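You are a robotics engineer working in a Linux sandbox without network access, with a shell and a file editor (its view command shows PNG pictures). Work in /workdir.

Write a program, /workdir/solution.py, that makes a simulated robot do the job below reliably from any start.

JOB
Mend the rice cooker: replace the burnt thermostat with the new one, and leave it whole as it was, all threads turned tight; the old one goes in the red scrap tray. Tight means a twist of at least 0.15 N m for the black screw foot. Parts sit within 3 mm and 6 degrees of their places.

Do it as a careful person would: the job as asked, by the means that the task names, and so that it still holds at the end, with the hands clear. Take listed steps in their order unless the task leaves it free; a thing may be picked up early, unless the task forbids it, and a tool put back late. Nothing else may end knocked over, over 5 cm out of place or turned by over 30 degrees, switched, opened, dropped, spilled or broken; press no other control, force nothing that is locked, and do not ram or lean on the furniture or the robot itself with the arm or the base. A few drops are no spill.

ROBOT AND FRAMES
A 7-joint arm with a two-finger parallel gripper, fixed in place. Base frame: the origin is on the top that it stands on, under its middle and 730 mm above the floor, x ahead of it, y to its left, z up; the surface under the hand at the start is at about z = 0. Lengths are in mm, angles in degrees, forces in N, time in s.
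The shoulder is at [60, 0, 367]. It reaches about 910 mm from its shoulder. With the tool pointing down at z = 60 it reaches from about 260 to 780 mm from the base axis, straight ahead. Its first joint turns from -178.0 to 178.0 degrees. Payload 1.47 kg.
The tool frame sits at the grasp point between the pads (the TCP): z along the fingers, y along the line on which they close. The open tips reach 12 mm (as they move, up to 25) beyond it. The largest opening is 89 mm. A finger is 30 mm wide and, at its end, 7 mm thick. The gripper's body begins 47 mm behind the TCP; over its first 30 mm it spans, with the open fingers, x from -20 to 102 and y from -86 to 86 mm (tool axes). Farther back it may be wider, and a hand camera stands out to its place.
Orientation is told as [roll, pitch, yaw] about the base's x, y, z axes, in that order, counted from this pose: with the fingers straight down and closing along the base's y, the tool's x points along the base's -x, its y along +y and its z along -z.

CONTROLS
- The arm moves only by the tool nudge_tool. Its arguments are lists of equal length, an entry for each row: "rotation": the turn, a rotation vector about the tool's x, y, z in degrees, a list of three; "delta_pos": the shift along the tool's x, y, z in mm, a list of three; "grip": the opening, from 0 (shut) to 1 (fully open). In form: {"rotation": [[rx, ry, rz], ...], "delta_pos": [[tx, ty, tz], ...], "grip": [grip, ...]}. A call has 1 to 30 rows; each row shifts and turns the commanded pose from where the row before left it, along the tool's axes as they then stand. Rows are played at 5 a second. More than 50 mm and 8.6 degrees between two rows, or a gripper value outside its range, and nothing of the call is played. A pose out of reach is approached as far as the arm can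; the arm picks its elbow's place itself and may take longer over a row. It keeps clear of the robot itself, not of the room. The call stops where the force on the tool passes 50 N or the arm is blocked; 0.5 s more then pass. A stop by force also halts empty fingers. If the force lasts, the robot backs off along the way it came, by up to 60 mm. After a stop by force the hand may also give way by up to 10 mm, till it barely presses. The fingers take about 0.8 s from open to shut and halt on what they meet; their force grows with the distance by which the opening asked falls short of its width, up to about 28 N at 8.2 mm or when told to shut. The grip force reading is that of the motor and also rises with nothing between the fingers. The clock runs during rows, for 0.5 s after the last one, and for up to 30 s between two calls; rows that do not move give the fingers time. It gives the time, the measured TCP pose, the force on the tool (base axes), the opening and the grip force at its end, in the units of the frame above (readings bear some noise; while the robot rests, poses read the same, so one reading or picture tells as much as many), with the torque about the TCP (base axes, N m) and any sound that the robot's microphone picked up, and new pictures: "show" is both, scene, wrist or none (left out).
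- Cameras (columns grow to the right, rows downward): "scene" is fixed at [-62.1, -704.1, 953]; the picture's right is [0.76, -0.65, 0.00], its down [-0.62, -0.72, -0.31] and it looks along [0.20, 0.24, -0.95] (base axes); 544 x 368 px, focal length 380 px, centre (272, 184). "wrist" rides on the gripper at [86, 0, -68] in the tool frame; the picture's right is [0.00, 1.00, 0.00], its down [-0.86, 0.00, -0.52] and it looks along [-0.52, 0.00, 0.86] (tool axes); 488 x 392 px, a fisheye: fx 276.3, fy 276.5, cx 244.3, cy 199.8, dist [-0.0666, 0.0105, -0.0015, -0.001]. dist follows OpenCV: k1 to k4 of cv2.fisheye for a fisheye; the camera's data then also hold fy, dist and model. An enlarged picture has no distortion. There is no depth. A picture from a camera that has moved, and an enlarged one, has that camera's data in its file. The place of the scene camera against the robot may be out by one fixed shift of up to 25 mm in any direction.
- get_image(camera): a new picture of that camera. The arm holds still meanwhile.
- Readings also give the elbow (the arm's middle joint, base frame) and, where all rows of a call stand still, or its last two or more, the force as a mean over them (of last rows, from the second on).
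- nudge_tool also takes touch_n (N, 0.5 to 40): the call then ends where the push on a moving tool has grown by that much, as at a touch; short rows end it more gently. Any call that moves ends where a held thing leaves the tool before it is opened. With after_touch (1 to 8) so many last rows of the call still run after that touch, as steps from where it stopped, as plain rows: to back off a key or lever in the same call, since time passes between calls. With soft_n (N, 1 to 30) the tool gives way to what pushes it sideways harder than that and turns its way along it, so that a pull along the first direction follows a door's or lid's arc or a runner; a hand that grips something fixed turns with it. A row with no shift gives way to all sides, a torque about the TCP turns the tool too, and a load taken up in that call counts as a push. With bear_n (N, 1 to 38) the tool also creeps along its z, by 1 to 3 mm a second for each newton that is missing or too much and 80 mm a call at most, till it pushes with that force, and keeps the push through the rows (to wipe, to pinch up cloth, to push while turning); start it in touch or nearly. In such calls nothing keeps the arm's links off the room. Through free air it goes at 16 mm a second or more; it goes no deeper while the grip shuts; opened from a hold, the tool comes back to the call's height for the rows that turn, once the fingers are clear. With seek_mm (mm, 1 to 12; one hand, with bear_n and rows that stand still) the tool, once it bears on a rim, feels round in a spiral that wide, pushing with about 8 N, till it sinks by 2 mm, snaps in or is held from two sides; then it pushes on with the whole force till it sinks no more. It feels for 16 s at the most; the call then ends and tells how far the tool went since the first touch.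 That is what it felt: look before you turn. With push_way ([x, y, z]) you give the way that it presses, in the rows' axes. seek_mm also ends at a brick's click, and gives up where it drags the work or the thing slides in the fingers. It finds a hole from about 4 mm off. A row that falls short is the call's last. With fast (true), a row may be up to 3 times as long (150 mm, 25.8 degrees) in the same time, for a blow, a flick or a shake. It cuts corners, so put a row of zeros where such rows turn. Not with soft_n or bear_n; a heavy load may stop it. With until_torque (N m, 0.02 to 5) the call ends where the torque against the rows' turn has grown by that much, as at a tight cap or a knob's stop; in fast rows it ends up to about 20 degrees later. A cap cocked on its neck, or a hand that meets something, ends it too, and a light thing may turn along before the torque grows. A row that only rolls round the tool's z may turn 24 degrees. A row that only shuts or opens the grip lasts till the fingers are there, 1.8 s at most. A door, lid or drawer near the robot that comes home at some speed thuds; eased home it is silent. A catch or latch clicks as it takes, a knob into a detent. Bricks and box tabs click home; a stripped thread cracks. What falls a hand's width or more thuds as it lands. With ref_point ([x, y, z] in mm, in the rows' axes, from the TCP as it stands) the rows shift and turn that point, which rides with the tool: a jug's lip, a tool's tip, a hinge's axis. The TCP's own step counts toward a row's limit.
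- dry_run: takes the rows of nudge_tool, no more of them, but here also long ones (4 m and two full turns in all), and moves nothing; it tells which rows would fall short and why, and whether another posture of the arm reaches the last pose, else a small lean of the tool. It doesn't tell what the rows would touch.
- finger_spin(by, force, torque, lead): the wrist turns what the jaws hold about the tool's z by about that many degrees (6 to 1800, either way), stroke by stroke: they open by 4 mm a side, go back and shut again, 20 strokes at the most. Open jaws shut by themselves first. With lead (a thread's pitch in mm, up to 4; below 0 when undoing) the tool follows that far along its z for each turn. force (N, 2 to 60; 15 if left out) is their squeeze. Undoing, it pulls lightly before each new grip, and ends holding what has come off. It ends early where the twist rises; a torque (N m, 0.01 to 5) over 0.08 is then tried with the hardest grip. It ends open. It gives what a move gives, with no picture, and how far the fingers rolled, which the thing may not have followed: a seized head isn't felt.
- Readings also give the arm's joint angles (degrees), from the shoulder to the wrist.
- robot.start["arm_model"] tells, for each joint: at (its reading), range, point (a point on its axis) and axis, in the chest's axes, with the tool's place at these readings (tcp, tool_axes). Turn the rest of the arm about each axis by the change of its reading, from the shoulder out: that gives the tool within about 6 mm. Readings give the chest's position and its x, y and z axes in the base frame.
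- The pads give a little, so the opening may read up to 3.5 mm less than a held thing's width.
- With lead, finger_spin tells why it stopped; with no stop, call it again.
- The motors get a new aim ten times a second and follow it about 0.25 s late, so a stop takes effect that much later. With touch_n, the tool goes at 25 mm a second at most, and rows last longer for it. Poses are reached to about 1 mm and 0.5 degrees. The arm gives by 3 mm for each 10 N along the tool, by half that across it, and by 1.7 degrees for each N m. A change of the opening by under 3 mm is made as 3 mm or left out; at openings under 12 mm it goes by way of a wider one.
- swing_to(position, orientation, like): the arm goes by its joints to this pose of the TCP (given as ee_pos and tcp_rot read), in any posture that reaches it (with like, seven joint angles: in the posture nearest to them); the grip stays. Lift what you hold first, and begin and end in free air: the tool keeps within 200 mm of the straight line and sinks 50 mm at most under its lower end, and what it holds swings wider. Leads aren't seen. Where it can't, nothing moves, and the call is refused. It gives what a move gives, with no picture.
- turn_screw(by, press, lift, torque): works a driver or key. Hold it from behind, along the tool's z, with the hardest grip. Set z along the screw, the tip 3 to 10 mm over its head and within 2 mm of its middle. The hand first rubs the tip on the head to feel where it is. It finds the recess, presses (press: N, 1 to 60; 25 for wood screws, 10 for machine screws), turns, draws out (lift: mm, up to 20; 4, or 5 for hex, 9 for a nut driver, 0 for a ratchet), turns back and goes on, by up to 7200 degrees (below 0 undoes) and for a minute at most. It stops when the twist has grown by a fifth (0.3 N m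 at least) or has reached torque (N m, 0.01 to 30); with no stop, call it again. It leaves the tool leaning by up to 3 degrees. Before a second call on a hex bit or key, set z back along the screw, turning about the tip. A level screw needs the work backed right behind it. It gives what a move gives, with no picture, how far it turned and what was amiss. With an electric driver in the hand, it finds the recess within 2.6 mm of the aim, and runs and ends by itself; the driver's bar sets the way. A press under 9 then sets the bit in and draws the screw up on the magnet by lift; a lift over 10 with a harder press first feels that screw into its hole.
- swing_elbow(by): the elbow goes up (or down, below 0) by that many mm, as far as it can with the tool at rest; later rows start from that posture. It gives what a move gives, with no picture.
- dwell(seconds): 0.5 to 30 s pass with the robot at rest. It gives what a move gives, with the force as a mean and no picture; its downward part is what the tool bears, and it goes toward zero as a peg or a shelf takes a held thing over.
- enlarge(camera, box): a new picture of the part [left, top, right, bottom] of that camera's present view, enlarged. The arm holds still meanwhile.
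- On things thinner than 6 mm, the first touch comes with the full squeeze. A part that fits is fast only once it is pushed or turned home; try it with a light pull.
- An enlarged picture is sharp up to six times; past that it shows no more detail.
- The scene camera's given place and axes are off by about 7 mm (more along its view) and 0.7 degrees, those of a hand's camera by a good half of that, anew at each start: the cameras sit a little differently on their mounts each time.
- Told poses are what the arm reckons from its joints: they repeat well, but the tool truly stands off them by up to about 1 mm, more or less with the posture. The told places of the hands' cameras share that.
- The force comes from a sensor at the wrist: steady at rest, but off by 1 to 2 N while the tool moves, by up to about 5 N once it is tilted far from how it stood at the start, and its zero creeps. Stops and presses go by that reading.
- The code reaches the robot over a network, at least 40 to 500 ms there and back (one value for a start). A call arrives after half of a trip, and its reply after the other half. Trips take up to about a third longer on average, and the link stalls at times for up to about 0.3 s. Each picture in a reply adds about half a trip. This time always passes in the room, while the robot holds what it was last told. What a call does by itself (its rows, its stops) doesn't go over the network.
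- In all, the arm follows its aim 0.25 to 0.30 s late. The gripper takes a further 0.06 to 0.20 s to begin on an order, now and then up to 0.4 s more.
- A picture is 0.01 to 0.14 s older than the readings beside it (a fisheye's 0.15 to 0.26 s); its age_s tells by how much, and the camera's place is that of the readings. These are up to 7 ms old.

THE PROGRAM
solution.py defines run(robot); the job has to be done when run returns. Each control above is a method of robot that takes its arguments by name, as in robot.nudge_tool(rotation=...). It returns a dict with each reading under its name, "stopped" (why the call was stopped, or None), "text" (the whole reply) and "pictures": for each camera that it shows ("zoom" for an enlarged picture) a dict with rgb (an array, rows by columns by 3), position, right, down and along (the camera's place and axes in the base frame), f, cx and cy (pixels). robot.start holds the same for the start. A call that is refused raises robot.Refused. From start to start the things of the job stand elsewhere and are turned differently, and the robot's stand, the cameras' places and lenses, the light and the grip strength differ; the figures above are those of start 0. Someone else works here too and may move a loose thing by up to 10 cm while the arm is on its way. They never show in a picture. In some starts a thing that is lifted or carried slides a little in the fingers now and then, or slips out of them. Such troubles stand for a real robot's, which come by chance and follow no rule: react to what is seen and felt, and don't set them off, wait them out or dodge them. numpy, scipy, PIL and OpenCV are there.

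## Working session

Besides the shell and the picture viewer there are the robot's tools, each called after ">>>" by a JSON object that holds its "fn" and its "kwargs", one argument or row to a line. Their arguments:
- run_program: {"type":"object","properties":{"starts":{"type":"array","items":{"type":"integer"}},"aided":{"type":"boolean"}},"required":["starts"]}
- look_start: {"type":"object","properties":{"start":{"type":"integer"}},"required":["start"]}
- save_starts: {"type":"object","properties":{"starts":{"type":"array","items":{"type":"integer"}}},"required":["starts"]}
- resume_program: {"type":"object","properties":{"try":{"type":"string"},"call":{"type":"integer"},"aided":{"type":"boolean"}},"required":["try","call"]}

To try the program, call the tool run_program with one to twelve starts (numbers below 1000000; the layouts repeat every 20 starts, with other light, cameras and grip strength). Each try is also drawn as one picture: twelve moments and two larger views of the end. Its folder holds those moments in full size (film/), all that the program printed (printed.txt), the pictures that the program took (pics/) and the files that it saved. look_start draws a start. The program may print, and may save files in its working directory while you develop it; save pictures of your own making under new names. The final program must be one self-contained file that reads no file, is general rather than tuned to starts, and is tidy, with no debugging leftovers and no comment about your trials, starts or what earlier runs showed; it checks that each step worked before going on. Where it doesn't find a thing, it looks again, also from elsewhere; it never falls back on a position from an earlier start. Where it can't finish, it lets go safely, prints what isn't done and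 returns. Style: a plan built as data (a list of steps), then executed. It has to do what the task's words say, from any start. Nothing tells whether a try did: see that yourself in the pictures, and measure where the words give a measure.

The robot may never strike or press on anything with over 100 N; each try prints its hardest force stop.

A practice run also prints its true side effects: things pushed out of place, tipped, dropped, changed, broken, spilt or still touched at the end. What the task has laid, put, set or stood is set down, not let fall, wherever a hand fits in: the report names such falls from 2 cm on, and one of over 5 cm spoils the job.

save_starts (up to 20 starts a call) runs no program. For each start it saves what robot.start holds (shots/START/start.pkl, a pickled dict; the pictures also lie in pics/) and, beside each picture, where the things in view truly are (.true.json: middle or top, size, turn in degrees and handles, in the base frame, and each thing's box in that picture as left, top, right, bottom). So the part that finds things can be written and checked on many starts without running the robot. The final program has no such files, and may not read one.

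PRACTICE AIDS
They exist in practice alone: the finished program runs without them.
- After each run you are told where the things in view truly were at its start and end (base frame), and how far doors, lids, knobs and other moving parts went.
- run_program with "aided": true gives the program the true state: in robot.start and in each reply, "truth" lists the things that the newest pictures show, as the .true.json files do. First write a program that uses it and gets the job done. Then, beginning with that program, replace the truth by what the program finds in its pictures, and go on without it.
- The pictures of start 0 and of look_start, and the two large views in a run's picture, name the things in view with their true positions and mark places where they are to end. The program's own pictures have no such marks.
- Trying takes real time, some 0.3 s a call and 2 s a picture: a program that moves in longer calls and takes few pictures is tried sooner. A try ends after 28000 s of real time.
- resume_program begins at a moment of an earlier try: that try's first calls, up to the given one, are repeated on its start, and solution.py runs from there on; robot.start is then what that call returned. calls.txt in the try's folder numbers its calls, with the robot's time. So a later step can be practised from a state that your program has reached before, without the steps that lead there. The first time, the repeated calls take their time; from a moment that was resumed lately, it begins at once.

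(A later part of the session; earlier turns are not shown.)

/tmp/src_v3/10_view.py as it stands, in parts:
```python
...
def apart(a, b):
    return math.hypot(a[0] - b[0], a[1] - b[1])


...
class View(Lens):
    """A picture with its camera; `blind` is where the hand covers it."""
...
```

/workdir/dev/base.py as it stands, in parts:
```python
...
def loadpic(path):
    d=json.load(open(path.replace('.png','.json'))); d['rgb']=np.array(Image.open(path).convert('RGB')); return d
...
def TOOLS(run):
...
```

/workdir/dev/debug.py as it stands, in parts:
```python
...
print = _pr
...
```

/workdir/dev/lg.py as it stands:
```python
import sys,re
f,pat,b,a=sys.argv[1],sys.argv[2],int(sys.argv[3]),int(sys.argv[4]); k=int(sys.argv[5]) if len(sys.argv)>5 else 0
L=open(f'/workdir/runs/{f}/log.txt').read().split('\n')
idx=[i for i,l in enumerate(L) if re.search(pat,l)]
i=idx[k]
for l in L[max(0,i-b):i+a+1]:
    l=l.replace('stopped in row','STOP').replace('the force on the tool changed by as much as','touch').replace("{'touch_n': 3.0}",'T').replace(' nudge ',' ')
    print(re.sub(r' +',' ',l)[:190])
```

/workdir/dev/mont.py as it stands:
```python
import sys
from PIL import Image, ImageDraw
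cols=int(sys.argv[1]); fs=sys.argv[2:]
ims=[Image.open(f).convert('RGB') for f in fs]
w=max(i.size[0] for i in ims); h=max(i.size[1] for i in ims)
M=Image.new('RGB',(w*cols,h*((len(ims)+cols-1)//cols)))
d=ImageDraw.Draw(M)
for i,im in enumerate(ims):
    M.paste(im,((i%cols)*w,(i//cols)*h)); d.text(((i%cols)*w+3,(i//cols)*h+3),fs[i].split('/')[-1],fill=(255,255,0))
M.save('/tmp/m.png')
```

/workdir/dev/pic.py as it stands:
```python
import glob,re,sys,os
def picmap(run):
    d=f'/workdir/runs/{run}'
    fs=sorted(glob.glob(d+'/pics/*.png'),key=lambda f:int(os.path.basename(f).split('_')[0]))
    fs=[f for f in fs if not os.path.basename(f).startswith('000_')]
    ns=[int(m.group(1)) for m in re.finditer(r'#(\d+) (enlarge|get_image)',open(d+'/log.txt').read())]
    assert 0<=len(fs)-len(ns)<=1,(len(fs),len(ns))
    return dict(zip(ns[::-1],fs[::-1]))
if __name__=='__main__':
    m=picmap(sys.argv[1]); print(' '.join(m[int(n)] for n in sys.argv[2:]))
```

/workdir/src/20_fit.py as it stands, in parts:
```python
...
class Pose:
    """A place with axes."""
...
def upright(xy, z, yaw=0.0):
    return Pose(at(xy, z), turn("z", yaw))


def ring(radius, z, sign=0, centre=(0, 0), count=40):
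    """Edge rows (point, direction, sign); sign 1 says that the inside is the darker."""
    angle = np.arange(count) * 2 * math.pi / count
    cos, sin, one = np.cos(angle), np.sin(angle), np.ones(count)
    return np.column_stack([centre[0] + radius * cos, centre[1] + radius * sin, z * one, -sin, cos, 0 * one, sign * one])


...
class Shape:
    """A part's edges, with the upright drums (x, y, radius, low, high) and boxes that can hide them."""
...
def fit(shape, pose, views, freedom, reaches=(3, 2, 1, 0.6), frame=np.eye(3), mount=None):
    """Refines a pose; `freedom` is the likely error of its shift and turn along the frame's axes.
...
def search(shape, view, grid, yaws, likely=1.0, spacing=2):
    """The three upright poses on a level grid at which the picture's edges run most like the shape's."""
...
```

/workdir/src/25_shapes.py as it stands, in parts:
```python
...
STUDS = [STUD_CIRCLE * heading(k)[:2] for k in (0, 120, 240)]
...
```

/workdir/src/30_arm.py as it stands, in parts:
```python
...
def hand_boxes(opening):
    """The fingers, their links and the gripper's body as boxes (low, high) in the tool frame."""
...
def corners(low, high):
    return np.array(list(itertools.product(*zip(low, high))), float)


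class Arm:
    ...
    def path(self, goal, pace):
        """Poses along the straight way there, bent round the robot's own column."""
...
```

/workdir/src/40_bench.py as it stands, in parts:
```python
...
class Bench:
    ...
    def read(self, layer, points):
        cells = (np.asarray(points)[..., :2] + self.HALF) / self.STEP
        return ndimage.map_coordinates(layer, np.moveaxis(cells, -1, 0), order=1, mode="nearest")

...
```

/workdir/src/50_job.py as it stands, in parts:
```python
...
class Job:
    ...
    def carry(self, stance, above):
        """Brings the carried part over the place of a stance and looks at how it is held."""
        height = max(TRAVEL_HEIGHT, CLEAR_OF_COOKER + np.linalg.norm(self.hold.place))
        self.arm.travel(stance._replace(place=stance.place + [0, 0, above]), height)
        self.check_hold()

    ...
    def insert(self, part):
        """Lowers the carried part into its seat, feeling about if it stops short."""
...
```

```bash
cd /workdir && ls runs | tail -14; grep -n "!!" runs/024_start{126,128,137}/log.txt | cut -c1-150; awk '/#29[5-9] /,0' runs/024_start126/log.txt | grep -v "^   #" | cut -c1-200 | head -70
```

```text
022_start122
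023_start122
024_start124
024_start125
024_start126
024_start127
024_start128
024_start129
024_start130
024_start131
024_start133
024_start137
024_start138
024_start142
runs/024_start126/log.txt:358:!! scrap burnt thermostat: it slipped out of the fingers
runs/024_start126/log.txt:477:!! scrap burnt thermostat: the hand can't get at it
runs/024_start126/log.txt:490:!! scrap burnt thermostat: the hand can't get at it
runs/024_start126/log.txt:503:!! scrap burnt thermostat: the hand can't get at it
runs/024_start126/log.txt:516:!! scrap burnt thermostat: the hand can't get at it
runs/024_start126/log.txt:529:!! scrap burnt thermostat: the hand can't get at it
runs/024_start126/log.txt:542:!! scrap burnt thermostat: the hand can't get at it
runs/024_start126/log.txt:547:!! Not done: scrap burnt thermostat; put_in new thermostat; put_in spring; clip_on bridge; put_in shell; screw_on foot 1
runs/024_start126/log.txt:549:!! cpu 19
runs/024_start128/log.txt:478:!! clip_on bridge: the fingers didn't close on it
runs/024_start128/log.txt:839:!! The rice cooker is mended.
runs/024_start128/log.txt:841:!! cpu 19
runs/024_start137/log.txt:97:!! take_off foot 1: it slipped out of the fingers
runs/024_start137/log.txt:653:!! screw_on foot 1: it slipped out of the fingers
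runs/024_start137/log.txt:677:!! screw_on foot 1: the hand can't get at it
runs/024_start137/log.txt:1012:!! The rice cooker is mended.
runs/024_start137/log.txt:1014:!! cpu 24
!! scrap burnt thermostat: it slipped out of the fingers
 > recover []
 > scrap ['burnt thermostat']
  SEE sight tray #301 share 0.99 red 1.10 ok [107.10 -721.65 0.00] yaw 175.0 lean 0.0 TRUE [107.0, -722.0, 4.0] z0 0 yaw -5.0 tilt None
  SEE sight new-lying #302 share 0.39 red 0.88 NO [130.35 -754.79 4.00] yaw 84.3 lean 0.0 TRUE [130.0, -515.0, 14.0] z0 0.0 yaw -5.0 tilt 0
      alts burnt 0.25 new-lying 0.39 new-inv 0.29
  COOKER [267.43 -380.10 89.00] yaw -0.5 lean 0.0 shares [0.09, 0.91]
  SEE in_cooker burnt #305 share 0.29 red 0.06 NO [267.56 -380.28 63.40] yaw 91.5 lean 0.3 TRUE [245.0, -402.0, 86.0] z0 72.0 yaw -122.0 tilt 0
 > hunt ['burnt thermostat']
  SEE sight burnt #309 share 0.26 red 0.03 NO [166.20 -589.20 0.00] yaw 95.2 lean 0.0 TRUE [245.0, -402.0, 86.0] z0 72.0 yaw -122.0 tilt 0
      alts burnt 0.26 new-lying 0.34 new-inv 0.22
  SEE sight burnt #310 share 0.28 red 0.00 NO [53.49 -520.56 0.00] yaw 103.3 lean 0.0 TRUE [245.0, -402.0, 86.0] z0 72.0 yaw -122.0 tilt 0
      alts burnt 0.28 new-lying 0.31 new-inv 0.28
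  SEE sight burnt #311 share 0.28 red 0.03 NO [399.97 -249.47 0.00] yaw 109.7 lean 0.0 TRUE [245.0, -402.0, 86.0] z0 72.0 yaw -122.0 tilt 0
      alts burnt 0.28 new-lying 0.37 new-inv 0.24
  SEE sight new-lying #314 share 0.36 red 0.01 NO [159.40 -578.68 0.00] yaw 116.2 lean 0.0 TRUE [130.0, -515.0, 14.0] z0 0.0 yaw -5.0 tilt 0
      alts burnt 0.25 new-lying 0.36 new-inv 0.23
  SEE sight burnt #315 share 0.27 red 0.02 NO [389.54 -241.05 0.00] yaw 98.8 lean 0.0 TRUE [245.0, -402.0, 86.0] z0 72.0 yaw -122.0 tilt 0
      alts burnt 0.27 new-lying 0.29 new-inv 0.26
  SEE sight burnt #316 share 0.34 red -0.03 NO [329.14 -559.21 0.00] yaw 72.5 lean 0.0 TRUE [245.0, -402.0, 86.0] z0 72.0 yaw -122.0 tilt 0
      alts burnt 0.34 new-lying 0.29 new-inv 0.27
  SEE sight burnt #320 share 0.22 red 0.04 NO [166.07 -581.93 0.00] yaw 110.8 lean 0.0 TRUE [245.0, -402.0, 86.0] z0 72.0 yaw -122.0 tilt 0
      alts burnt 0.22 new-lying 0.29 new-inv 0.18
  SEE sight burnt #321 share 0.34 red 0.02 NO [341.94 -557.98 0.00] yaw 58.0 lean 0.0 TRUE [245.0, -402.0, 86.0] z0 72.0 yaw -122.0 tilt 0
      alts burnt 0.34 new-lying 0.31 new-inv 0.22
  SEE sight burnt #322 share 0.37 red 0.02 NO [152.96 -500.92 0.00] yaw 84.6 lean 0.0 TRUE [245.0, -402.0, 86.0] z0 72.0 yaw -122.0 tilt 0
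      alts burnt 0.37 new-lying 0.24 new-inv 0.30
  SEE sight burnt #325 share 0.25 red 0.04 NO [165.77 -582.30 0.00] yaw 109.1 lean 0.0 TRUE [245.0, -402.0, 86.0] z0 72.0 yaw -122.0 tilt 0
      alts burnt 0.25 new-lying 0.29 new-inv 0.23
  SEE sight burnt #326 share 0.33 red 0.02 NO [342.11 -558.04 0.00] yaw 58.2 lean 0.0 TRUE [245.0, -402.0, 86.0] z0 72.0 yaw -122.0 tilt 0
      alts burnt 0.33 new-lying 0.28 new-inv 0.24
  SEE sight burnt #327 share 0.35 red 0.01 NO [152.93 -500.95 0.00] yaw 85.3 lean 0.0 TRUE [245.0, -402.0, 86.0] z0 72.0 yaw -122.0 tilt 0
      alts burnt 0.35 new-lying 0.21 new-inv 0.31
  SEE sight burnt #330 share 0.26 red 0.03 NO [400.24 -249.83 0.00] yaw 109.1 lean 0.0 TRUE [245.0, -402.0, 86.0] z0 72.0 yaw -122.0 tilt 0
      alts burnt 0.26 new-lying 0.31 new-inv 0.26
  SEE sight burnt #331 share 0.29 red 0.01 NO [52.41 -521.01 0.00] yaw 103.3 lean 0.0 TRUE [245.0, -402.0, 86.0] z0 72.0 yaw -122.0 tilt 0
      alts burnt 0.29 new-lying 0.35 new-inv 0.23
  SEE sight burnt #332 share 0.26 red 0.03 NO [167.18 -588.67 0.00] yaw 103.2 lean 0.0 TRUE [245.0, -402.0, 86.0] z0 72.0 yaw -122.0 tilt 0
      alts burnt 0.26 new-lying 0.33 new-inv 0.23
  SEE sight new-lying #335 share 0.36 red 0.01 NO [166.34 -585.63 0.00] yaw 63.9 lean 0.0 TRUE [130.0, -515.0, 14.0] z0 0.0 yaw -5.0 tilt 0
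      alts burnt 0.25 new-lying 0.36 new-inv 0.22
  SEE sight burnt #336 share 0.27 red 0.01 NO [393.79 -248.09 0.00] yaw 90.1 lean 0.0 TRUE [245.0, -402.0, 86.0] z0 72.0 yaw -122.0 tilt 0
      alts burnt 0.27 new-lying 0.30 new-inv 0.26
  SEE sight burnt #337 share 0.31 red -0.03 NO [328.77 -559.06 0.00] yaw 104.4 lean 0.0 TRUE [245.0, -402.0, 86.0] z0 72.0 yaw -122.0 tilt 0
      alts burnt 0.31 new-lying 0.30 new-inv 0.21
  SEE sight burnt #340 share 0.25 red 0.01 NO [405.51 -240.34 0.00] yaw 116.8 lean 0.0 TRUE [245.0, -402.0, 86.0] z0 72.0 yaw -122.0 tilt 0
      alts burnt 0.25 new-lying 0.26 new-inv 0.30
  SEE sight burnt #341 share 0.11 red -0.00 NO [227.53 53.12 0.00] yaw 79.8 lean 0.0 TRUE [245.0, -402.0, 86.0] z0 72.0 yaw -122.0 tilt 0
      alts burnt 0.11 new-lying 0.11 new-inv 0.11
  SEE sight burnt #342 share 0.16 red 0.01 NO [352.42 134.40 0.00] yaw 49.9 lean 0.0 TRUE [245.0, -402.0, 86.0] z0 72.0 yaw -122.0 tilt 0
      alts burnt 0.16 new-lying 0.22 new-inv 0.14
  SEE sight burnt #345 share 0.26 red 0.01 NO [407.53 -240.17 0.00] yaw 86.1 lean 0.0 TRUE [245.0, -402.0, 86.0] z0 72.0 yaw -122.0 tilt 0
      alts burnt 0.26 new-lying 0.32 new-inv 0.25
  SEE sight burnt #346 share 0.35 red 0.01 NO [346.66 -552.79 0.00] yaw 102.9 lean 0.0 TRUE [245.0, -402.0, 86.0] z0 72.0 yaw -122.0 tilt 0
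      alts burnt 0.35 new-lying 0.24 new-inv 0.23
  SEE sight burnt #347 share 0.26 red 0.34 NO [276.60 -574.69 0.00] yaw 80.0 lean 0.0 TRUE [245.0, -402.0, 86.0] z0 72.0 yaw -122.0 tilt 0
      alts burnt 0.26 new-lying 0.27 new-inv 0.21
  SEE sight burnt #350 share 0.23 red 0.01 NO [53.48 -524.90 0.00] yaw 125.7 lean 0.0 TRUE [245.0, -402.0, 86.0] z0 72.0 yaw -122.0 tilt 0
      alts burnt 0.23 new-lying 0.23 new-inv 0.21
  SEE sight burnt #351 share 0.27 red 0.27 NO [187.64 -145.35 0.00] yaw 68.7 lean 0.0 TRUE [245.0, -402.0, 86.0] z0 72.0 yaw -122.0 tilt 0
      alts burnt 0.27 new-lying 0.32 new-inv 0.32
  SEE sight new-lying #352 share 0.56 red 0.26 ok [182.01 -129.71 0.00] yaw -1.7 lean 0.0 TRUE [245.0, -402.0, 86.0] z0 72.0 yaw -122.0 tilt 0
      alts burnt 0.31 new-lying 0.56 new-inv 0.41
!! scrap burnt thermostat: the hand can't get at it
 > recover []
 > make_room ['burnt thermostat']
 > scrap ['burnt thermostat']
  SEE sight tray #357 share 0.99 red 0.91 ok [107.17 -722.04 0.00] yaw 174.9 lean 0.0 TRUE [107.0, -722.0, 4.0] z0 0 yaw -5.0 tilt None
  SEE sight burnt #358 share 0.21 red 0.88 NO [79.89 -741.59 4.00] yaw -148.1 lean 0.0 TRUE [245.0, -402.0, 86.0] z0 72.0 yaw -122.0 tilt 0
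      alts burnt 0.21 new-lying 0.31 new-inv 0.31
```

```bash
cd /workdir && cat dev/f.sh; dev/f.sh 024_start128 "didn't close" 22 10 | cut -c1-220; echo; dev/f.sh 024_start137 "can't get" 16 30 | cut -c1-220
```

```text
#!/bin/bash
cd /workdir; python dev/lg.py "$@" | sed -E 's/ j3 -?[0-9]+ j7 -?[0-9]+//; s/ t[0-9]+ / /; s/: the force on the tool changed by as much a//; s/; the commande.*//; s/ lean 0.0//' | cut -c1-175
 #364 n1 p[217.6 -279.6 112.8] r[0.1 0.2 111.3] F[0.6 -0.7 0.0] Tz0.0 w38.5 g0.0 
 #365 n2 p[216.6 -280.6 190.2] r[-0.1 0.4 111.1] F[-0.1 -0.4 -0.3] Tz0.0 w38.5 g0.0 
 #366 n5 p[217.2 -281.6 189.9] r[-0.1 -0.1 90.9] F[0.9 -0.1 -0.6] Tz0.0 w38.5 g0.0 
 #367 enlarge [98, 52, 378, 332]
 COOKER [217.22 -280.50 89.00] yaw 1.3 shares [0.08, 0.87]
 #368 enlarge [196, 141, 280, 225]
 SEE in_cooker spring #368 share 0.90 red 0.85 ok [217.59 -280.52 86.83] yaw 91.3 lean 0.5 TRUE [217.0, -279.0, 92.0] z0 86.0 yaw -91.0 tilt 0
 SEATED True [-0.03 -0.37 0.83] yaw 0.0 lean 0.5
 > clip_on ['bridge']
 #369 n1 p[217.1 -281.6 189.9] r[-0.1 -0.2 90.9] F[1.0 -0.0 -0.5] Tz0.0 w32.5 g0.0 
 #370 n7 p[216.3 -552.1 178.5] r[-0.2 -0.4 79.8] F[0.6 -0.4 -0.3] Tz0.01 w32.5 g0.2 
 #371 n5 p[217.1 -549.4 88.3] r[-0.3 -0.2 79.8] F[0.7 -0.2 -0.8] Tz0.0 w32.5 g0.0 
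 #372 enlarge [131, 84, 343, 296]
 SEE sight bridge #372 share 0.78 red 0.66 ok [217.89 -550.29 0.00] yaw 80.3 TRUE [217.0, -550.0, 5.0] z0 0.0 yaw -101.0 tilt 0
 alts bridge 0.78 bridge-inv 0.79 bridge-side 0.49
 > pick ['bridge']
 #373 n1 p[217.0 -549.4 88.4] r[-0.3 -0.2 79.8] F[0.6 -0.3 -0.6] Tz0.0 w32.5 g0.0 
 #374 n6 p[217.8 -548.6 38.4] r[-0.2 -0.3 80.3] F[0.6 -0.2 -0.3] Tz0.0 w32.5 g0.1 
 #375 n5 p[218.0 -550.4 38.2] r[0.2 0.2 80.2] F[0.8 -0.3 -0.4] Tz0.0 w32.5 g0.0 
 #376 n3 p[217.7 -550.6 27.7] r[0.2 0.2 80.2] F[0.5 -0.2 -0.1] Tz0.0 w32.5 g0.1 T 
 #377 n1 p[217.7 -550.5 27.6] r[0.2 0.2 80.2] F[0.5 -0.2 -0.1] Tz0.0 w6.6 g0.1 
 #378 n3 p[217.7 -550.5 27.6] r[0.2 0.2 80.2] F[0.5 -0.2 -0.1] Tz0.0 w6.6 g0.1 
!! clip_on bridge: the fingers didn't close on it
 > recover []
 #379 n1 p[217.7 -550.5 27.6] r[0.2 0.2 80.2] F[0.4 -0.3 -0.2] Tz0.0 w6.6 g0.0 
 #380 n1 p[217.7 -550.5 27.6] r[0.2 0.2 80.2] F[0.5 -0.2 -0.1] Tz0.0 w15.7 g0.1 
 #381 n4 p[218.3 -550.8 180.9] r[0.1 0.3 80.2] F[0.7 -0.1 -0.5] Tz0.0 w15.7 g0.1 
 > clip_on ['bridge']
 #382 n1 p[218.0 -550.7 180.5] r[0.2 0.2 80.2] F[0.7 -0.3 -0.5] Tz-0.01 w31.5 g0.1 
 #383 n1 p[218.0 -550.7 180.5] r[0.2 0.2 80.2] F[0.7 -0.3 -0.5] Tz0.0 w31.5 g0.1 
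 #384 n5 p[218.0 -550.3 87.6] r[0.2 0.2 80.2] F[0.8 -0.7 -0.5] Tz0.0 w31.5 g0.2 
 #385 enlarge [131, 87, 343, 299]
 SEE sight bridge #385 share 0.20 red 0.01 NO [220.97 -560.77 0.00] yaw 58.6 TRUE [200.0, -616.0, 5.0] z0 0.0 yaw -101.0 tilt 0

 #511 enlarge [198, 43, 476, 321]
 COOKER [266.05 -380.28 89.00] yaw 0.6 shares [1.0, 0.2]
 #512 enlarge [194, 158, 293, 256]
 SEE in_cooker foot #512 share 0.19 red 0.08 NO [325.97 -379.61 113.26] yaw 0.6 TRUE [267.0, -610.0, 10.0] z0 0.0 yaw 66.0 tilt 0
 #513 n3 p[326.4 -379.0 190.0] r[-0.1 -0.1 83.4] F[-0.3 -0.1 0.1] Tz0.0 w24.8 g0.1 
 #514 enlarge [198, 44, 475, 322]
 COOKER [266.26 -380.07 89.00] yaw 0.6 shares [1.0, 0.21]
 #515 enlarge [194, 159, 292, 257]
 SEE in_cooker foot #515 share 0.18 red 0.07 NO [326.20 -379.33 112.93] yaw 0.6 TRUE [267.0, -610.0, 10.0] z0 0.0 yaw 66.0 tilt 0
 > hunt ['foot 1']
 #516 n4 p[325.8 -379.1 329.6] r[-0.1 -0.1 83.4] F[-0.3 0.2 0.1] Tz0.0 w24.8 g0.0 
 #517 n8 p[167.5 -517.7 329.5] r[0.0 -0.3 101.9] F[-0.5 -0.4 0.3] Tz0.0 w24.8 g0.0 
 #518 get_image 
 #519 enlarge [251, 74, 335, 158]
 SEE sight foot-lying #519 share 0.81 red -0.01 ok [92.73 -526.04 0.00] yaw 89.4 TRUE [93.0, -525.0, 13.0] z0 -5.0 yaw 0.0 tilt 90
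 alts foot 0.42 foot-lying 0.81 foot-inv 0.31
!! screw_on foot 1: the hand can't get at it
 > recover []
 #520 n1 p[167.7 -517.5 329.5] r[0.0 -0.3 101.8] F[-0.1 -0.2 0.2] Tz0.0 w24.8 g0.0 
 #521 n1 p[167.7 -517.6 329.4] r[0.0 -0.3 101.8] F[-0.2 -0.1 0.1] Tz0.0 w33.6 g0.1 
 #522 n1 p[167.7 -517.4 330.5] r[0.0 -0.3 101.8] F[-0.2 0.0 0.2] Tz0.0 w33.6 g0.1 
 > make_room ['foot 1']
 #523 n1 p[167.8 -517.5 330.6] r[0.0 -0.2 101.8] F[-0.1 -0.1 0.2] Tz0.0 w37.4 g0.0 
 #524 n9 p[67.1 -521.0 179.4] r[-0.3 0.0 169.9] F[0.0 -0.2 0.4] Tz-0.01 w37.4 g0.0 
 #525 n5 p[67.0 -520.5 87.9] r[-0.2 0.0 169.8] F[-0.2 -0.5 -0.1] Tz0.0 w37.4 g0.1 
 #526 enlarge [187, 143, 300, 256]
 SEE sight foot #526 share 0.85 red 0.05 ok [65.54 -520.40 0.00] yaw -140.1 TRUE [65.0, -521.0, 10.0] z0 0.0 yaw 102.0 tilt 0
 alts foot 0.85 foot-lying 0.58 foot-inv 0.56
 > pick ['foot 2']
 #527 n1 p[66.9 -520.4 87.7] r[-0.3 0.0 169.8] F[-0.2 -0.3 0.3] Tz0.0 w37.4 g0.1 
 #528 n6 p[66.1 -519.7 46.0] r[-0.3 0.0 169.8] F[-0.4 -0.3 0.3] Tz0.01 w37.4 g0.0 
 #529 n5 p[65.5 -520.7 46.7] r[0.4 0.0 169.8] F[0.0 -0.2 0.3] Tz0.0 w37.4 g0.1 
 #530 n5 p[65.2 -520.3 27.2] r[0.4 0.0 169.8] F[-0.2 -0.1 0.1] Tz0.0 w37.4 g0.1 T 
 #531 n1 p[65.6 -520.7 28.4] r[0.4 0.0 169.8] F[-0.1 -0.3 0.4] Tz0.01 w26.9 g27.3 
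 > park []
 SPOT foot [16.3 -530.1]
 #532 n4 p[65.5 -520.2 180.8] r[0.4 0.0 169.8] F[-0.2 -0.3 0.2] Tz0.0 w26.9 g27.9 
 #533 n2 p[16.9 -529.9 179.8] r[0.3 0.0 169.8] F[0.1 -0.1 -0.1] Tz0.01 w26.9 g27.5 
 #534 n5 p[16.1 -529.9 63.6] r[0.4 0.0 169.8] F[-0.2 -0.4 -0.3] Tz0.0 w26.9 g27.6 
 #535 enlarge [187, 216, 298, 327]
 HOLD foot #535 share 0.92 hold [0.21 -0.01 28.34] change [0.32 -0.01 -0.06] rot [0.1 0.1 -0.0] world [16.27 -530.12 35.26] yaw -140.1 lean 0.1 TRUE [16.0, -530.0, 45.0] z0 35
 #536 n2 p[16.1 -530.0 63.8] r[0.4 0.0 169.8] F[-0.2 -0.3 0.1] Tz0.0 w26.9 g27.4 
 #537 n7 p[15.7 -530.9 33.4] r[0.4 0.0 169.8] F[-0.3 -0.1 0.2] Tz0.0 w26.9 g27.6 T 
 #538 n9 p[15.6 -531.0 28.5] r[0.4 0.0 169.8] F[-0.1 -0.3 0.5] Tz0.0 w26.9 g27.4 T STOP 6 
 #539 n7 p[15.6 -531.2 28.5] r[0.4 0.0 169.8] F[0.0 -0.4 0.5] Tz0.0 w26.9 g27.9 T STOP 3 
 > release []
 #540 n1 p[15.6 -531.2 28.4] r[0.4 0.0 169.8] F[-0.1 -0.2 0.2] Tz0.0 w37.4 g0.0 
```

```bash
cd /workdir && for f in runs/0{1,2}*/log.txt; do grep -B3 -H "slipped out" $f | grep -E "#[0-9]+ nudge|slipped" | sed -E 's/ r\[.*w([0-9.]+) .*/ w\1/; s/runs\///; s/\/log.txt//' | awk '{a[NR]=$0} /slipped/{print a[NR-2] " | " $0}' ; done | sed -E 's/ +/ /g; s/\| [0-9]+_start[0-9]+:/|/; s/: it slipped out of the fingers//' | cut -c1-130; ls runs | wc -l
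```

```text
012_start0- #469 nudge n4 t691 p[86.9 -629.7 182.4] w27.6 |!! put_in new thermostat
012_start11- #186 nudge n12 t331 p[535.0 201.0 161.9] w15.6 |!! take_off foot 2
014_start100- #213 nudge n16 t364 p[137.4 -540.2 180.6] w15.1 |!! take_off foot 3
014_start100- #325 nudge n4 t509 p[178.7 -776.5 186.0] w27.7 |!! put_in new thermostat
014_start102- #221 nudge n5 t404 p[77.9 -289.6 63.1] w15.5 |!! take_off foot 3
014_start102- #584 nudge n30 t981 p[134.3 -278.7 180.1] w15.5 |!! screw_on foot 3
014_start105- #399 nudge n4 t632 p[-32.6 -280.7 186.1] w28.0 |!! put_in shell
014_start106- #513 nudge n8 t819 p[207.5 -466.8 180.4] w15.6 |!! screw_on foot 2
014_start109- #79 nudge n6 t136 p[296.5 -528.8 179.4] w15.8 |!! take_off foot 1
019_start122- #262 nudge n5 t422 p[378.1 -519.9 66.4] w6.7 |!! take_off bridge
022_start122- #244 nudge n2 t796 p[313.6 -504.7 78.5] w27.8 |!! TROUBLE right ('new thermostat',) it slipped out of the fingers
023_start122- #92 nudge n2 t573 p[324.6 -495.5 78.2] w39.6 |!! TROUBLE tip ('new thermostat', False) it slipped out of the fingers
024_start126- #295 nudge n2 t502 p[267.0 -380.3 190.5] w28.0 |!! scrap burnt thermostat
024_start137- #81 nudge n8 t129 p[66.3 -519.1 178.6] w15.7 |!! take_off foot 1
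024_start137- #504 nudge n30 t739 p[167.5 -516.9 179.4] w15.7 |!! screw_on foot 1
024_start138- #326 nudge n6 t503 p[63.7 -415.2 171.4] w27.5 |!! put_in new thermostat
70
```

```bash
cd /workdir && python dev/mont.py 2 $(python dev/pic.py 024_start126 304 308) && grep -h "SEE sight .*-\(lying\|inv\|side\).* ok" runs/02*/log.txt | awk '{print $3,$6,$8}' | sort | awk '{a[$1]=a[$1]" "$2"/"$3} END{for(k in a) print k, a[k]}' | cut -c1-400
```

```text
bridge-side  0.91/0.61 0.91/0.63 0.92/0.59 0.92/0.61 0.93/0.64 0.96/0.64
foot-inv  0.83/0.00 0.84/0.04 0.86/0.02 0.89/0.02
new-inv  0.74/0.02 0.79/0.03
foot-lying  0.69/0.10 0.78/-0.01 0.81/-0.01 0.81/0.02 0.83/-0.00 0.88/0.14
new-lying  0.56/0.26 0.59/0.10 0.77/0.01 0.82/-0.00
spring-lying  0.82/0.08
bridge-inv  0.81/0.66
```

View /tmp/m.png

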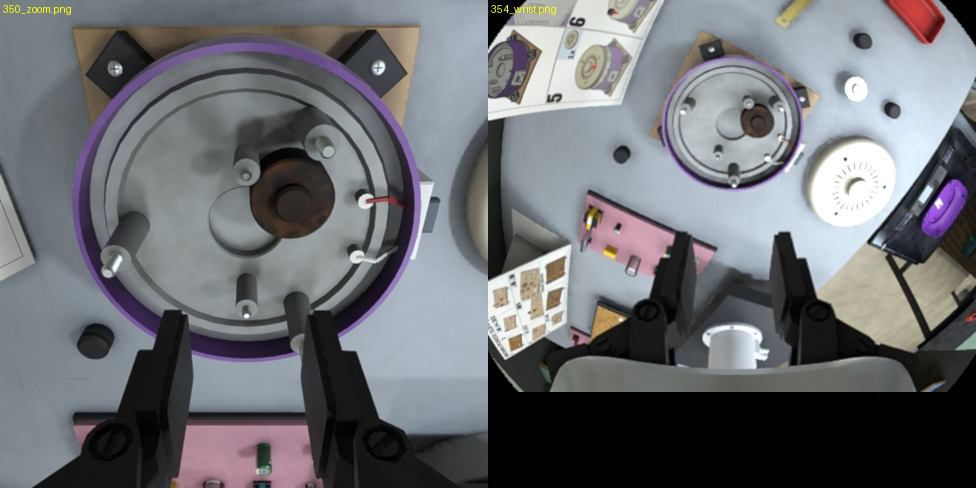

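```bash
cd /workdir && cat > /tmp/a.py <<'E'
import re,glob,numpy as np
for f in sorted(glob.glob('/workdir/runs/024*/log.txt')):
    L=open(f).read().splitlines(); 
    for i,l in enumerate(L):
        if l.startswith(" > insert ['foot"):
            seg=[]
            for m in L[i+1:i+40]:
                if m.startswith(' > '): break
                seg.append(m)
            P=[(np.array([float(x) for x in re.search(r' p\[(.*?)\]',m)[1].split()]),m) for m in seg if ' p[' in m]
            k=[j for j,(p,m) in enumerate(P) if 'seek_mm' in m]
            sh=[re.search(r'shares (.*)',m)[1] for m in seg if 'COOKER' in m][:1]
            t=[j for j,(p,m) in enumerate(P) if 'touch_n' in m]
            if k: j=k[0]; print(f.split('/')[-2][-3:],l[-4:-2],'SEEK',np.round(P[j][0]-P[j-1][0],1),'z',P[j-1][0][2],re.search(r'F\[.*?\]',P[j-1][1])[0],sh,P[j][1][-60:] if 'force' in P[j][1] else '')
            else: print(f.split('/')[-2][-3:],l[-4:-2],'ok  ',np.round(P[t[-1]][0]-P[t[0]-1][0],1),sh)
E
python /tmp/a.py; python dev/mont.py 3 $(python - <<'E'
import sys,re; sys.path.insert(0,'/workdir/dev')
from pic import picmap
out=[]
for run in ('024_start124','024_start130'):
    pm=picmap(run); L=open(f'/workdir/runs/{run}/log.txt').read()
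    seg=L[L.index(" > screw_on ['foot 1']"):]
    n=int(re.search(r'SEE in_cooker foot #(\d+)',seg)[1]); out+=[pm[n-1],pm[n]]
    seg=seg[seg.index('> insert'):]; out.append(pm[int(re.search(r'#(\d+) enlarge',seg)[1])])
print(*out)
E
)
```

```text
124  1 SEEK [-1.3  1.  -2.6] z 148.5 F[0.1 0.3 -0.6] ['[0.99, 0.27]'] 
124  2 SEEK [-1.2  0.6 -2.5] z 148.1 F[-0.3 0.4 -0.1] ['[0.69, 0.25]'] 
124  3 SEEK [-0.6  1.  -2.4] z 147.8 F[-0.1 0.5 -0.2] ['[0.99, 0.16]'] 
125  1 SEEK [ 0.   1.9 -3.2] z 149.4 F[0.2 0.4 -0.2] ['[0.99, 0.25]'] 
125  2 SEEK [-0.1  1.  -2.2] z 148.7 F[-0.3 0.2 0.1] ['[0.77, 0.24]'] 
125  3 SEEK [-0.8  2.2 -3.7] z 150.5 F[0.1 0.5 0.4] ['[0.99, 0.14]'] 
127  1 SEEK [ 0.   1.3 -2.5] z 149.1 F[-0.2 -0.1 -0.3] ['[1.0, 0.27]'] 
127  2 SEEK [-0.4  0.8 -2.3] z 148.9 F[-0.1 0.5 -0.6] ['[0.75, 0.25]'] 
127  3 SEEK [-0.9  1.8 -3.5] z 150.4 F[-0.1 -0.1 -0.2] ['[0.96, 0.11]'] 
128  1 SEEK [-0.5  0.8 -2.7] z 148.1 F[0.0 -0.7 0.0] ['[1.0, 0.24]'] 
128  2 ok   [-0.6 -0.4 -7.4] ['[0.76, 0.26]']
128  3 ok   [-0.3  0.9 -8. ] ['[0.99, 0.12]']
129  1 ok   [-0.3  0.6 -7.8] ['[0.99, 0.24]']
129  2 SEEK [-1.2  0.8 -3.3] z 148.6 F[-0.7 0.1 0.7] ['[0.69, 0.25]'] 
129  3 ok   [-0.3  0.2 -8.4] ['[0.99, 0.14]']
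130  1 ok   [-0.1 -0.5 -7.9] ['[1.0, 0.26]']
130  2 ok   [-0.2 -0.1 -8.2] ['[0.75, 0.31]']
130  3 ok   [ 0.3 -0.1 -7.5] ['[0.99, 0.15]']
131  1 ok   [-0.5  0.8 -7.9] ['[0.98, 0.23]']
131  2 ok   [-0.3  0.8 -7.6] ['[0.66, 0.31]']
131  3 SEEK [-1.4  1.6 -2. ] z 147.9 F[0.5 -0.2 -0.1] ['[1.0, 0.21]'] 
133  1 SEEK [-1.9 -1.3 -3.3] z 149.1 F[-0.3 -0.1 -0.6] ['[1.0, 0.23]'] 
133  2 SEEK [ 0.  -1.  -2.8] z 148.8 F[0.1 0.3 -0.4] ['[0.73, 0.31]'] 
133  3 SEEK [-1.1 -0.7 -2.7] z 148.1 F[0.4 0.4 -1.1] ['[0.99, 0.16]'] 
137  1 ok   [ 0.9  0.4 -7.2] ['[0.98, 0.25]']
137  2 ok   [ 0.7  0.  -8.3] ['[0.75, 0.3]']
137  3 ok   [ 0.   0.7 -7.7] ['[0.98, 0.13]']
138  1 ok   [-0.4  0.1 -8.1] ['[0.99, 0.28]']
138  2 ok   [-0.4  0.1 -8.4] ['[0.82, 0.3]']
138  3 SEEK [-0.5  1.3 -3. ] z 148.7 F[0.0 0.0 0.0] ['[0.99, 0.16]'] 
142  1 SEEK [-0.2  1.2 -2.8] z 148.1 F[0.5 0.1 0.3] ['[0.99, 0.29]'] 
142  2 ok   [-0.3  0.9 -7.4] ['[0.83, 0.3]']
142  3 SEEK [ -1.1  -1.4 -10.8] z 148.3 F[0.2 -0.6 1.0] ['[1.0, 0.21]'] topped in row 2: the force on the tool passed its limit at  
```

View /tmp/m.png

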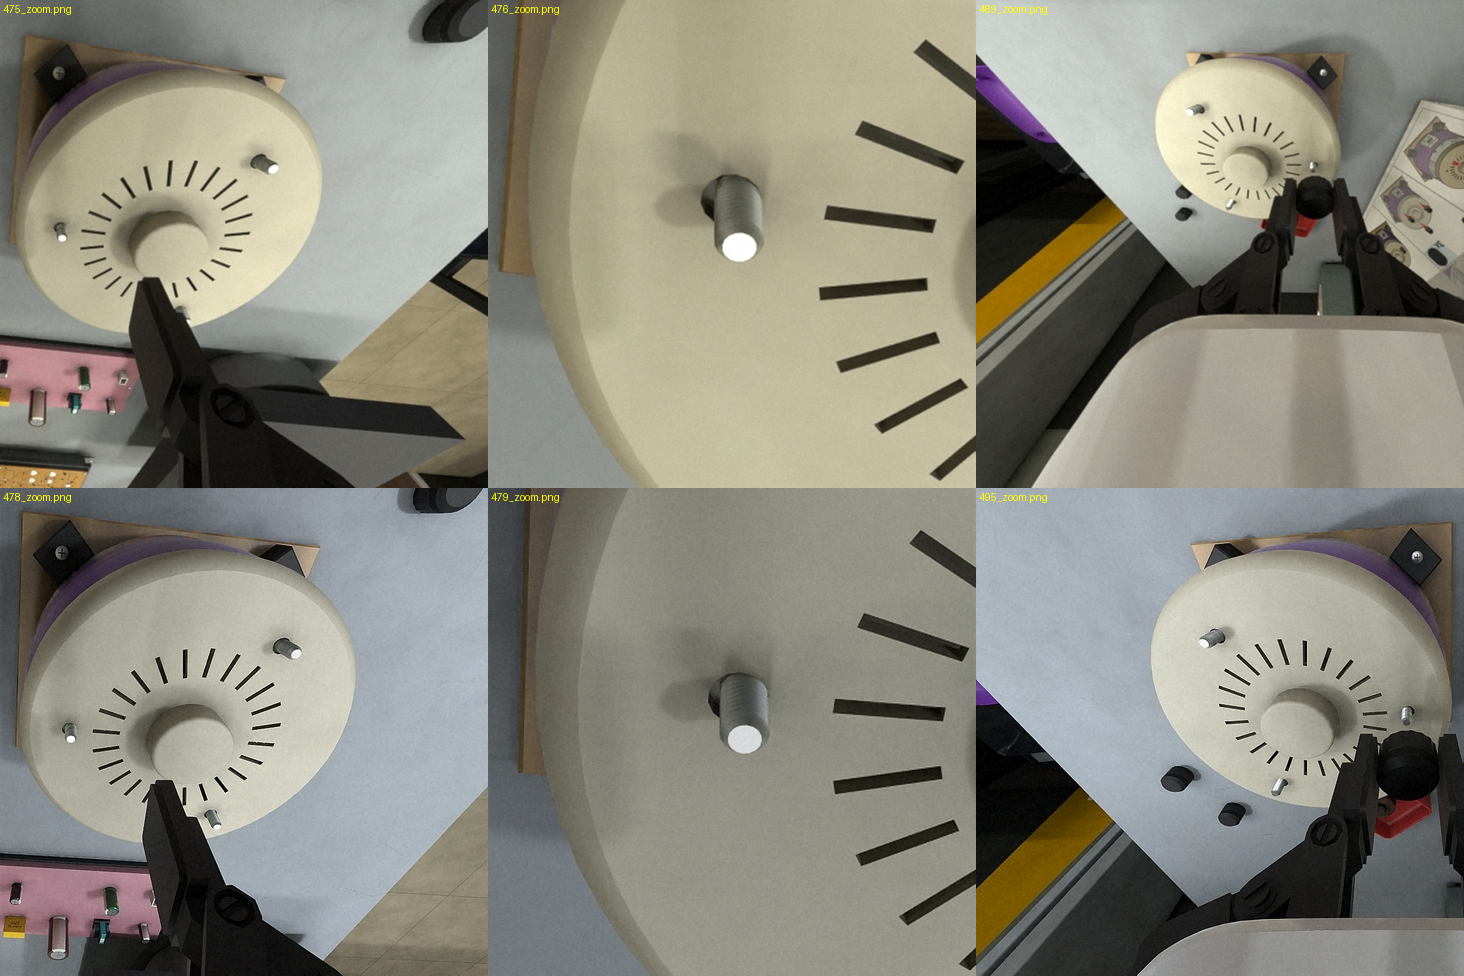

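```bash
cd /workdir && cat > /tmp/a.py <<'E'
exec(open('/workdir/dev/base.py').read())
import re
TIP=Shape([ring(2.2,10,-1,count=24)],flanks=[(3,1,9,1)])
TIP0=Shape([ring(2.2,10,-1,count=24)])
for d in sorted(glob.glob('/workdir/runs/024*')):
    run=d.split('/')[-1]; L=open(d+'/log.txt').read().splitlines(); pm=picmap(run); F=pickle.load(open(d+'/fits.pkl','rb')); T=TOOLS(run)
    mount=F[0]['mount']
    for i,l in enumerate(L):
        if l.startswith(" > insert ['foot"):
            k=int(l[-3])-1; seg=[]
            for m in L[i+1:i+40]:
                if m.startswith(' > '): break
                seg.append(m)
            P=[(np.array([float(x) for x in re.search(r' p\[(.*?)\]',m)[1].split()]),m) for m in seg if ' p[' in m]
            s=[j for j,(p,m) in enumerate(P) if 'seek_mm' in m]; t=[j for j,(p,m) in enumerate(P) if 'touch_n' in m]
            moved=(P[s[0]][0]-P[t[0]-1][0]) if s else P[t[-1]][0]-P[t[0]-1][0]
            c=re.search(r'COOKER \[(.*?)\] yaw (\S+)',' '.join(seg)); C=upright([float(x) for x in c[1].split()],89,float(c[2]))
            n=int(re.search(r'#(\d+) enlarge',' '.join(seg))[1])
            v=View(loadpic(pm[n]),mount,[T[n].carry(corners(*b)) for b in hand_boxes(27)])
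            seat=C@upright(STUDS[k],23); p,sh=fit(TIP0,seat,[v],[1.5,1.5,0,0,0,0],(2,1,0.6))
            f=[f for f in F if f['who']=='in_cooker' and f['n']<n and apart(f['place'],seat.place)<5][-1]
            v2=View(loadpic(pm[f['n']]),mount,[T[f['n']].carry(corners(*b)) for b in hand_boxes(40)])
            seat2=Pose(*f['cooker'])@upright(STUDS[k],23); p2,sh2=fit(TIP0,seat2,[v2],[1.5,1.5,0,0,0,0],(2,1,0.6))
            print(run[-3:],k,'SEEK' if s else 'ok  ',moved[:2].round(1),'held',(p.place-seat.place)[:2].round(1),round(sh,2),'empty',(p2.place-seat2.place)[:2].round(1),round(sh2,2))
E
python /tmp/a.py
```

```text
124 0 SEEK [-1.1  1.3] held [ 1. -3.] 0.73 empty [-0.7  0.2] 1.0
124 1 SEEK [-1.1  0.3] held [ 1.3 -2.8] 0.6 empty [-0.8 -0. ] 0.16
124 2 SEEK [-0.3  0.8] held [ 2.7 -1.4] 0.42 empty [-0.8  0.2] 1.0
125 0 SEEK [0.  2.1] held [ 0.5 -3.1] 0.5 empty [0.  0.6] 0.99
125 1 SEEK [-0.1  1.4] held [-0.3 -2.6] 0.74 empty [-0.3  0.9] 0.99
125 2 SEEK [-0.5  2. ] held [0. 0.] 0.0 empty [-0.4  0.7] 0.99
127 0 SEEK [-0.3  1.6] held [ 0. -0.] 0.0 empty [0.2 0.5] 1.0
127 1 SEEK [0.  1.1] held [ 0. -0.] 0.04 empty [-2.   0.4] 0.3
127 2 SEEK [-0.9  2. ] held [-2.7 -2.8] 0.58 empty [0.2 0.4] 0.99
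128 0 SEEK [-0.5  0.8] held [ 1.5 -1.6] 0.57 empty [-0.9  0.5] 1.0
128 1 ok   [-0.6 -0.4] held [-0.4 -0.2] 0.23 empty [-1.   0.2] 0.99
128 2 ok   [-0.3  0.9] held [-1.  -2.3] 0.53 empty [-0.6 -0.1] 0.99
129 0 ok   [-0.3  0.6] held [1.2 0.4] 0.03 empty [-0.6  0.1] 1.0
129 1 SEEK [-0.9  0.7] held [0. 0.] 0.0 empty [-1.1 -0.1] 0.2
129 2 ok   [-0.3  0.2] held [-0.  0.] 0.0 empty [-0.5  0. ] 0.98
130 0 ok   [-0.1 -0.5] held [-0.7  0.4] 0.24 empty [ 0.6 -0.4] 1.0
130 1 ok   [-0.2 -0.1] held [-0.8 -2. ] 0.18 empty [-0.1 -0.1] 1.0
130 2 ok   [ 0.3 -0.1] held [0. 0.] 0.0 empty [ 0. -1.] 0.26
131 0 ok   [-0.5  0.8] held [ 2.6 -1.2] 0.32 empty [ 0.1 -0.6] 0.07
131 1 ok   [-0.3  0.8] held [0.3 0.1] 0.11 empty [0.2 1. ] 0.11
131 2 SEEK [-1.3  1.8] held [-3.7  2.5] 0.54 empty [-0.2  0.7] 0.09
133 0 SEEK [-1.8 -1. ] held [2.4 0.6] 0.75 empty [-1.  -0.5] 1.0
133 1 SEEK [ 0.2 -1. ] held [ 2.8 -0.3] 0.69 empty [-1.  -0.5] 1.0
133 2 SEEK [-1.5 -0.6] held [ 2.3 -0.4] 0.61 empty [-0.7 -0.3] 1.0
137 0 ok   [0.9 0.4] held [-0.7 -2.5] 0.62 empty [ 0.8 -0.3] 1.0
137 1 ok   [0.7 0. ] held [-1.6 -2.1] 0.61 empty [0.8 0.4] 0.99
137 2 ok   [0.  0.7] held [0. 0.] 0.0 empty [ 0.1 -0.1] 0.99
138 0 ok   [-0.4  0.1] held [ 0.5 -3. ] 0.62 empty [-0.1  0.5] 1.0
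138 1 ok   [-0.4  0.1] held [-1.5 -0.3] 0.4 empty [ 0.  -0.2] 1.0
138 2 SEEK [-0.3  1.2] held [ 0.3 -2.6] 0.37 empty [-0.7  0.9] 1.0
142 0 SEEK [-0.1  1.3] held [ 0.6 -1.8] 0.65 empty [0. 1.] 1.0
142 1 ok   [-0.3  0.9] held [ 0.1 -2.2] 0.36 empty [-0.2  0.7] 1.0
142 2 SEEK [-0.7 -0.9] held [-0.2 -2.5] 0.74 empty [-0.3  1. ] 1.0
```

```bash
cd /workdir && cat > /tmp/a.py <<'E'
exec(open('/workdir/dev/base.py').read())
import re
TIP0=Shape([ring(2.2,10,0,count=24)],flanks=[(3,1,9,0)])
rows=[]
for d in sorted(glob.glob('/workdir/runs/024*')):
    run=d.split('/')[-1]; L=open(d+'/log.txt').read().splitlines(); pm=picmap(run); F=pickle.load(open(d+'/fits.pkl','rb')); T=TOOLS(run)
    mount=F[0]['mount']; A={}
    num=lambda m:int(re.match(r'\s+#(\d+)',m)[1])
    for i,l in enumerate(L):
        if l.startswith(" > pick ['foot") and int(l[-3])-1 not in A:
            j=next(j for j in range(i,len(L)) if L[j].startswith(' > park')); 
            n=num(L[j-2]); h=next((m for m in L[j:j+14] if 'HOLD' in m),None)
            A[int(l[-3])-1]=None if h is None else T[n].carry([float(x) for x in re.search(r'hold \[(.*?)\]',h)[1].split()])
        if l.startswith(" > insert ['foot"):
            k=int(l[-3])-1; seg=[]
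            for m in L[i+1:i+40]:
                if m.startswith(' > '): break
                seg.append(m)
            seek=any('seek_mm' in m for m in seg)
            h=[m for m in L[:i+len(seg)] if 'HOLD' in m][-1]; hold=[float(x) for x in re.search(r'hold \[(.*?)\]',h)[1].split()]
            j=next(j for j,m in enumerate(seg) if 'until_torque' in m)
            B=T[num(seg[j-1])].carry(hold)
            c=re.search(r'COOKER \[(.*?)\] yaw (\S+)',' '.join(seg)); C=upright([float(x) for x in c[1].split()],89,float(c[2]))
            n=int(re.search(r'#(\d+) enlarge',' '.join(seg))[1])
            seat=C@upright(STUDS[k],23)
            f=[f for f in F if f['who']=='in_cooker' and f['n']<n and apart(f['place'],seat.place)<5][-1]
            v2=View(loadpic(pm[f['n']]),mount,[T[f['n']].carry(corners(*b)) for b in hand_boxes(40)])
            seat2=Pose(*f['cooker'])@upright(STUDS[k],23); p2,sh2=fit(TIP0,seat2,[v2],[1.5,1.5,0,0,0,0],(1.5,1,0.6))
            E=seat.place+p2.place-seat2.place
            a=A[k] if A[k] is not None else B*np.nan
            r=[(B-seat.place)[:2],(B-E)[:2],(B-a)[:2],(B-p2.place)[:2]]; rows.append(np.concatenate(r))
            print(run[-3:],k,'SEEK' if seek else 'ok  ','B-seat',r[0].round(1),'B-tip',r[1].round(1),round(sh2,2),'B-taught',r[2].round(1),re.search(r'F\[.*?\]',seg[j-1])[0])
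print(np.nanmean(rows,0),np.nanstd(rows,0))
E
python /tmp/a.py
```

```text
124 0 SEEK B-seat [-1.   1.3] B-tip [-0.3  1.1] 0.99 B-taught [0.5 0.3] F[-0.6 0.9 2.0]
124 1 SEEK B-seat [-1.   0.6] B-tip [-0.3  0.7] 0.73 B-taught [-0.2 -0.6] F[-0.6 1.1 2.7]
124 2 SEEK B-seat [-1.   0.5] B-tip [-0.2  0.4] 0.91 B-taught [-1.2 -0.9] F[-0.5 1.1 2.7]
125 0 SEEK B-seat [-0.3  1.8] B-tip [-0.4  1.2] 0.99 B-taught [-0.2  1.7] F[-0.3 1.1 3.1]
125 1 SEEK B-seat [-0.4  1.4] B-tip [-0.2  0.5] 0.99 B-taught [ 0.  -0.2] F[-0.9 1.4 4.1]
125 2 SEEK B-seat [-0.3  1.6] B-tip [0.1 0.8] 0.99 B-taught [ 0.3 -0.1] F[-0.7 1.2 3.0]
127 0 SEEK B-seat [0.  1.3] B-tip [-0.1  0.8] 1.0 B-taught [0.  0.4] F[-0.4 0.9 2.6]
127 1 SEEK B-seat [-0.5  0.6] B-tip [-0.2  0.4] 0.99 B-taught [-0.2  0. ] F[-0.8 0.8 2.8]
127 2 SEEK B-seat [-0.  1.] B-tip [-0.3  0.6] 0.96 B-taught [-0.9 -0.3] F[-0.5 0.5 2.2]
128 0 SEEK B-seat [-0.4  1. ] B-tip [0.4 0.5] 0.98 B-taught [1.  0.1] F[0.3 0.2 2.9]
128 1 ok   B-seat [-0.7 -0.2] B-tip [ 0.2 -0.5] 0.99 B-taught [-0.1 -0.5] F[-3.3 0.5 3.8]
128 2 ok   B-seat [-0.5  0.5] B-tip [0.  0.6] 0.99 B-taught [-0.1  0. ] F[-2.7 2.1 4.1]
129 0 ok   B-seat [-0.5  1. ] B-tip [0.  0.8] 0.99 B-taught [ 0.3 -0. ] F[-4.3 2.5 4.3]
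129 1 SEEK B-seat [-1.1  0.7] B-tip [-0.7  0.5] 0.73 B-taught [-0.2 -0.4] F[-1.2 0.4 3.0]
129 2 ok   B-seat [-0.5  0.2] B-tip [-0.   0.3] 0.96 B-taught [-0.3 -0.2] F[-2.9 0.0 2.8]
130 0 ok   B-seat [ 0.3 -0.9] B-tip [-0.4 -0.5] 0.99 B-taught [ 0.4 -0.3] F[-0.4 -0.1 2.8]
130 1 ok   B-seat [-0.1 -0. ] B-tip [-0.   0.1] 1.0 B-taught [-0.2  0.4] F[-0.9 0.4 3.6]
130 2 ok   B-seat [-0.  -0.8] B-tip [-0.1  0. ] 0.79 B-taught [0.2 0.7] F[-0.8 -1.7 3.9]
131 0 ok   B-seat [-0.9  0.9] B-tip [-0.6  0.3] 0.86 B-taught [ 0.  -0.3] F[-2.3 -0.8 2.3]
131 1 ok   B-seat [-0.1  0.4] B-tip [-0.3 -0.2] 0.98 B-taught [ 0.8 -0.4] F[-1.0 -0.8 2.3]
131 2 SEEK B-seat [-2.   1.5] B-tip [-2.1  0.5] 0.98 B-taught [-2.4 -0. ] F[1.5 -0.1 5.1]
133 0 SEEK B-seat [-1.5 -0.6] B-tip [-0.5 -0.1] 0.96 B-taught [-1.   1.1] F[-1.0 0.3 2.1]
133 1 SEEK B-seat [ 0.5 -0.9] B-tip [ 1.5 -0.5] 1.0 B-taught [ 1.6 -0.6] F[-0.5 -0.1 2.0]
133 2 SEEK B-seat [-1.4 -0.6] B-tip [-0.7 -0.2] 1.0 B-taught [-0.4 -0.5] F[-0.3 0.0 1.5]
137 0 ok   B-seat [0.9 0.1] B-tip [0.1 0.4] 0.98 B-taught [nan nan] F[0.6 1.2 2.7]
137 1 ok   B-seat [0.5 0. ] B-tip [-0.2 -0.3] 0.99 B-taught [ 0.3 -0.4] F[-1.7 1.5 4.0]
137 2 ok   B-seat [0.1 0.5] B-tip [0.1 0.6] 0.98 B-taught [-0.4  0.1] F[-1.6 2.7 3.3]
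138 0 ok   B-seat [-0.3  0.4] B-tip [-0.2 -0.1] 1.0 B-taught [-0.4 -1.1] F[-0.5 0.5 2.2]
138 1 ok   B-seat [-0.2  0.1] B-tip [-0.3  0.3] 0.99 B-taught [-0.3 -0.4] F[-3.0 2.1 4.7]
138 2 SEEK B-seat [-1.   1.5] B-tip [-0.4  0.6] 1.0 B-taught [0.  0.7] F[-0.3 0.8 3.1]
142 0 SEEK B-seat [0.2 1.9] B-tip [0.2 0.9] 1.0 B-taught [1.2 0.9] F[-0.4 0.5 3.2]
142 1 ok   B-seat [-0.3  0.5] B-tip [-0.  -0.2] 1.0 B-taught [-0.5 -0.8] F[-2.5 1.6 5.3]
142 2 SEEK B-seat [-0.8  0.1] B-tip [-0.5 -0.9] 0.96 B-taught [-0.3 -1.7] F[-3.1 4.1 11.2]
[-0.44  0.52 -0.19  0.28 -0.08 -0.1  -0.15  0.1 ] [0.61 0.76 0.51 0.5  0.72 0.65 0.54 0.46]
```

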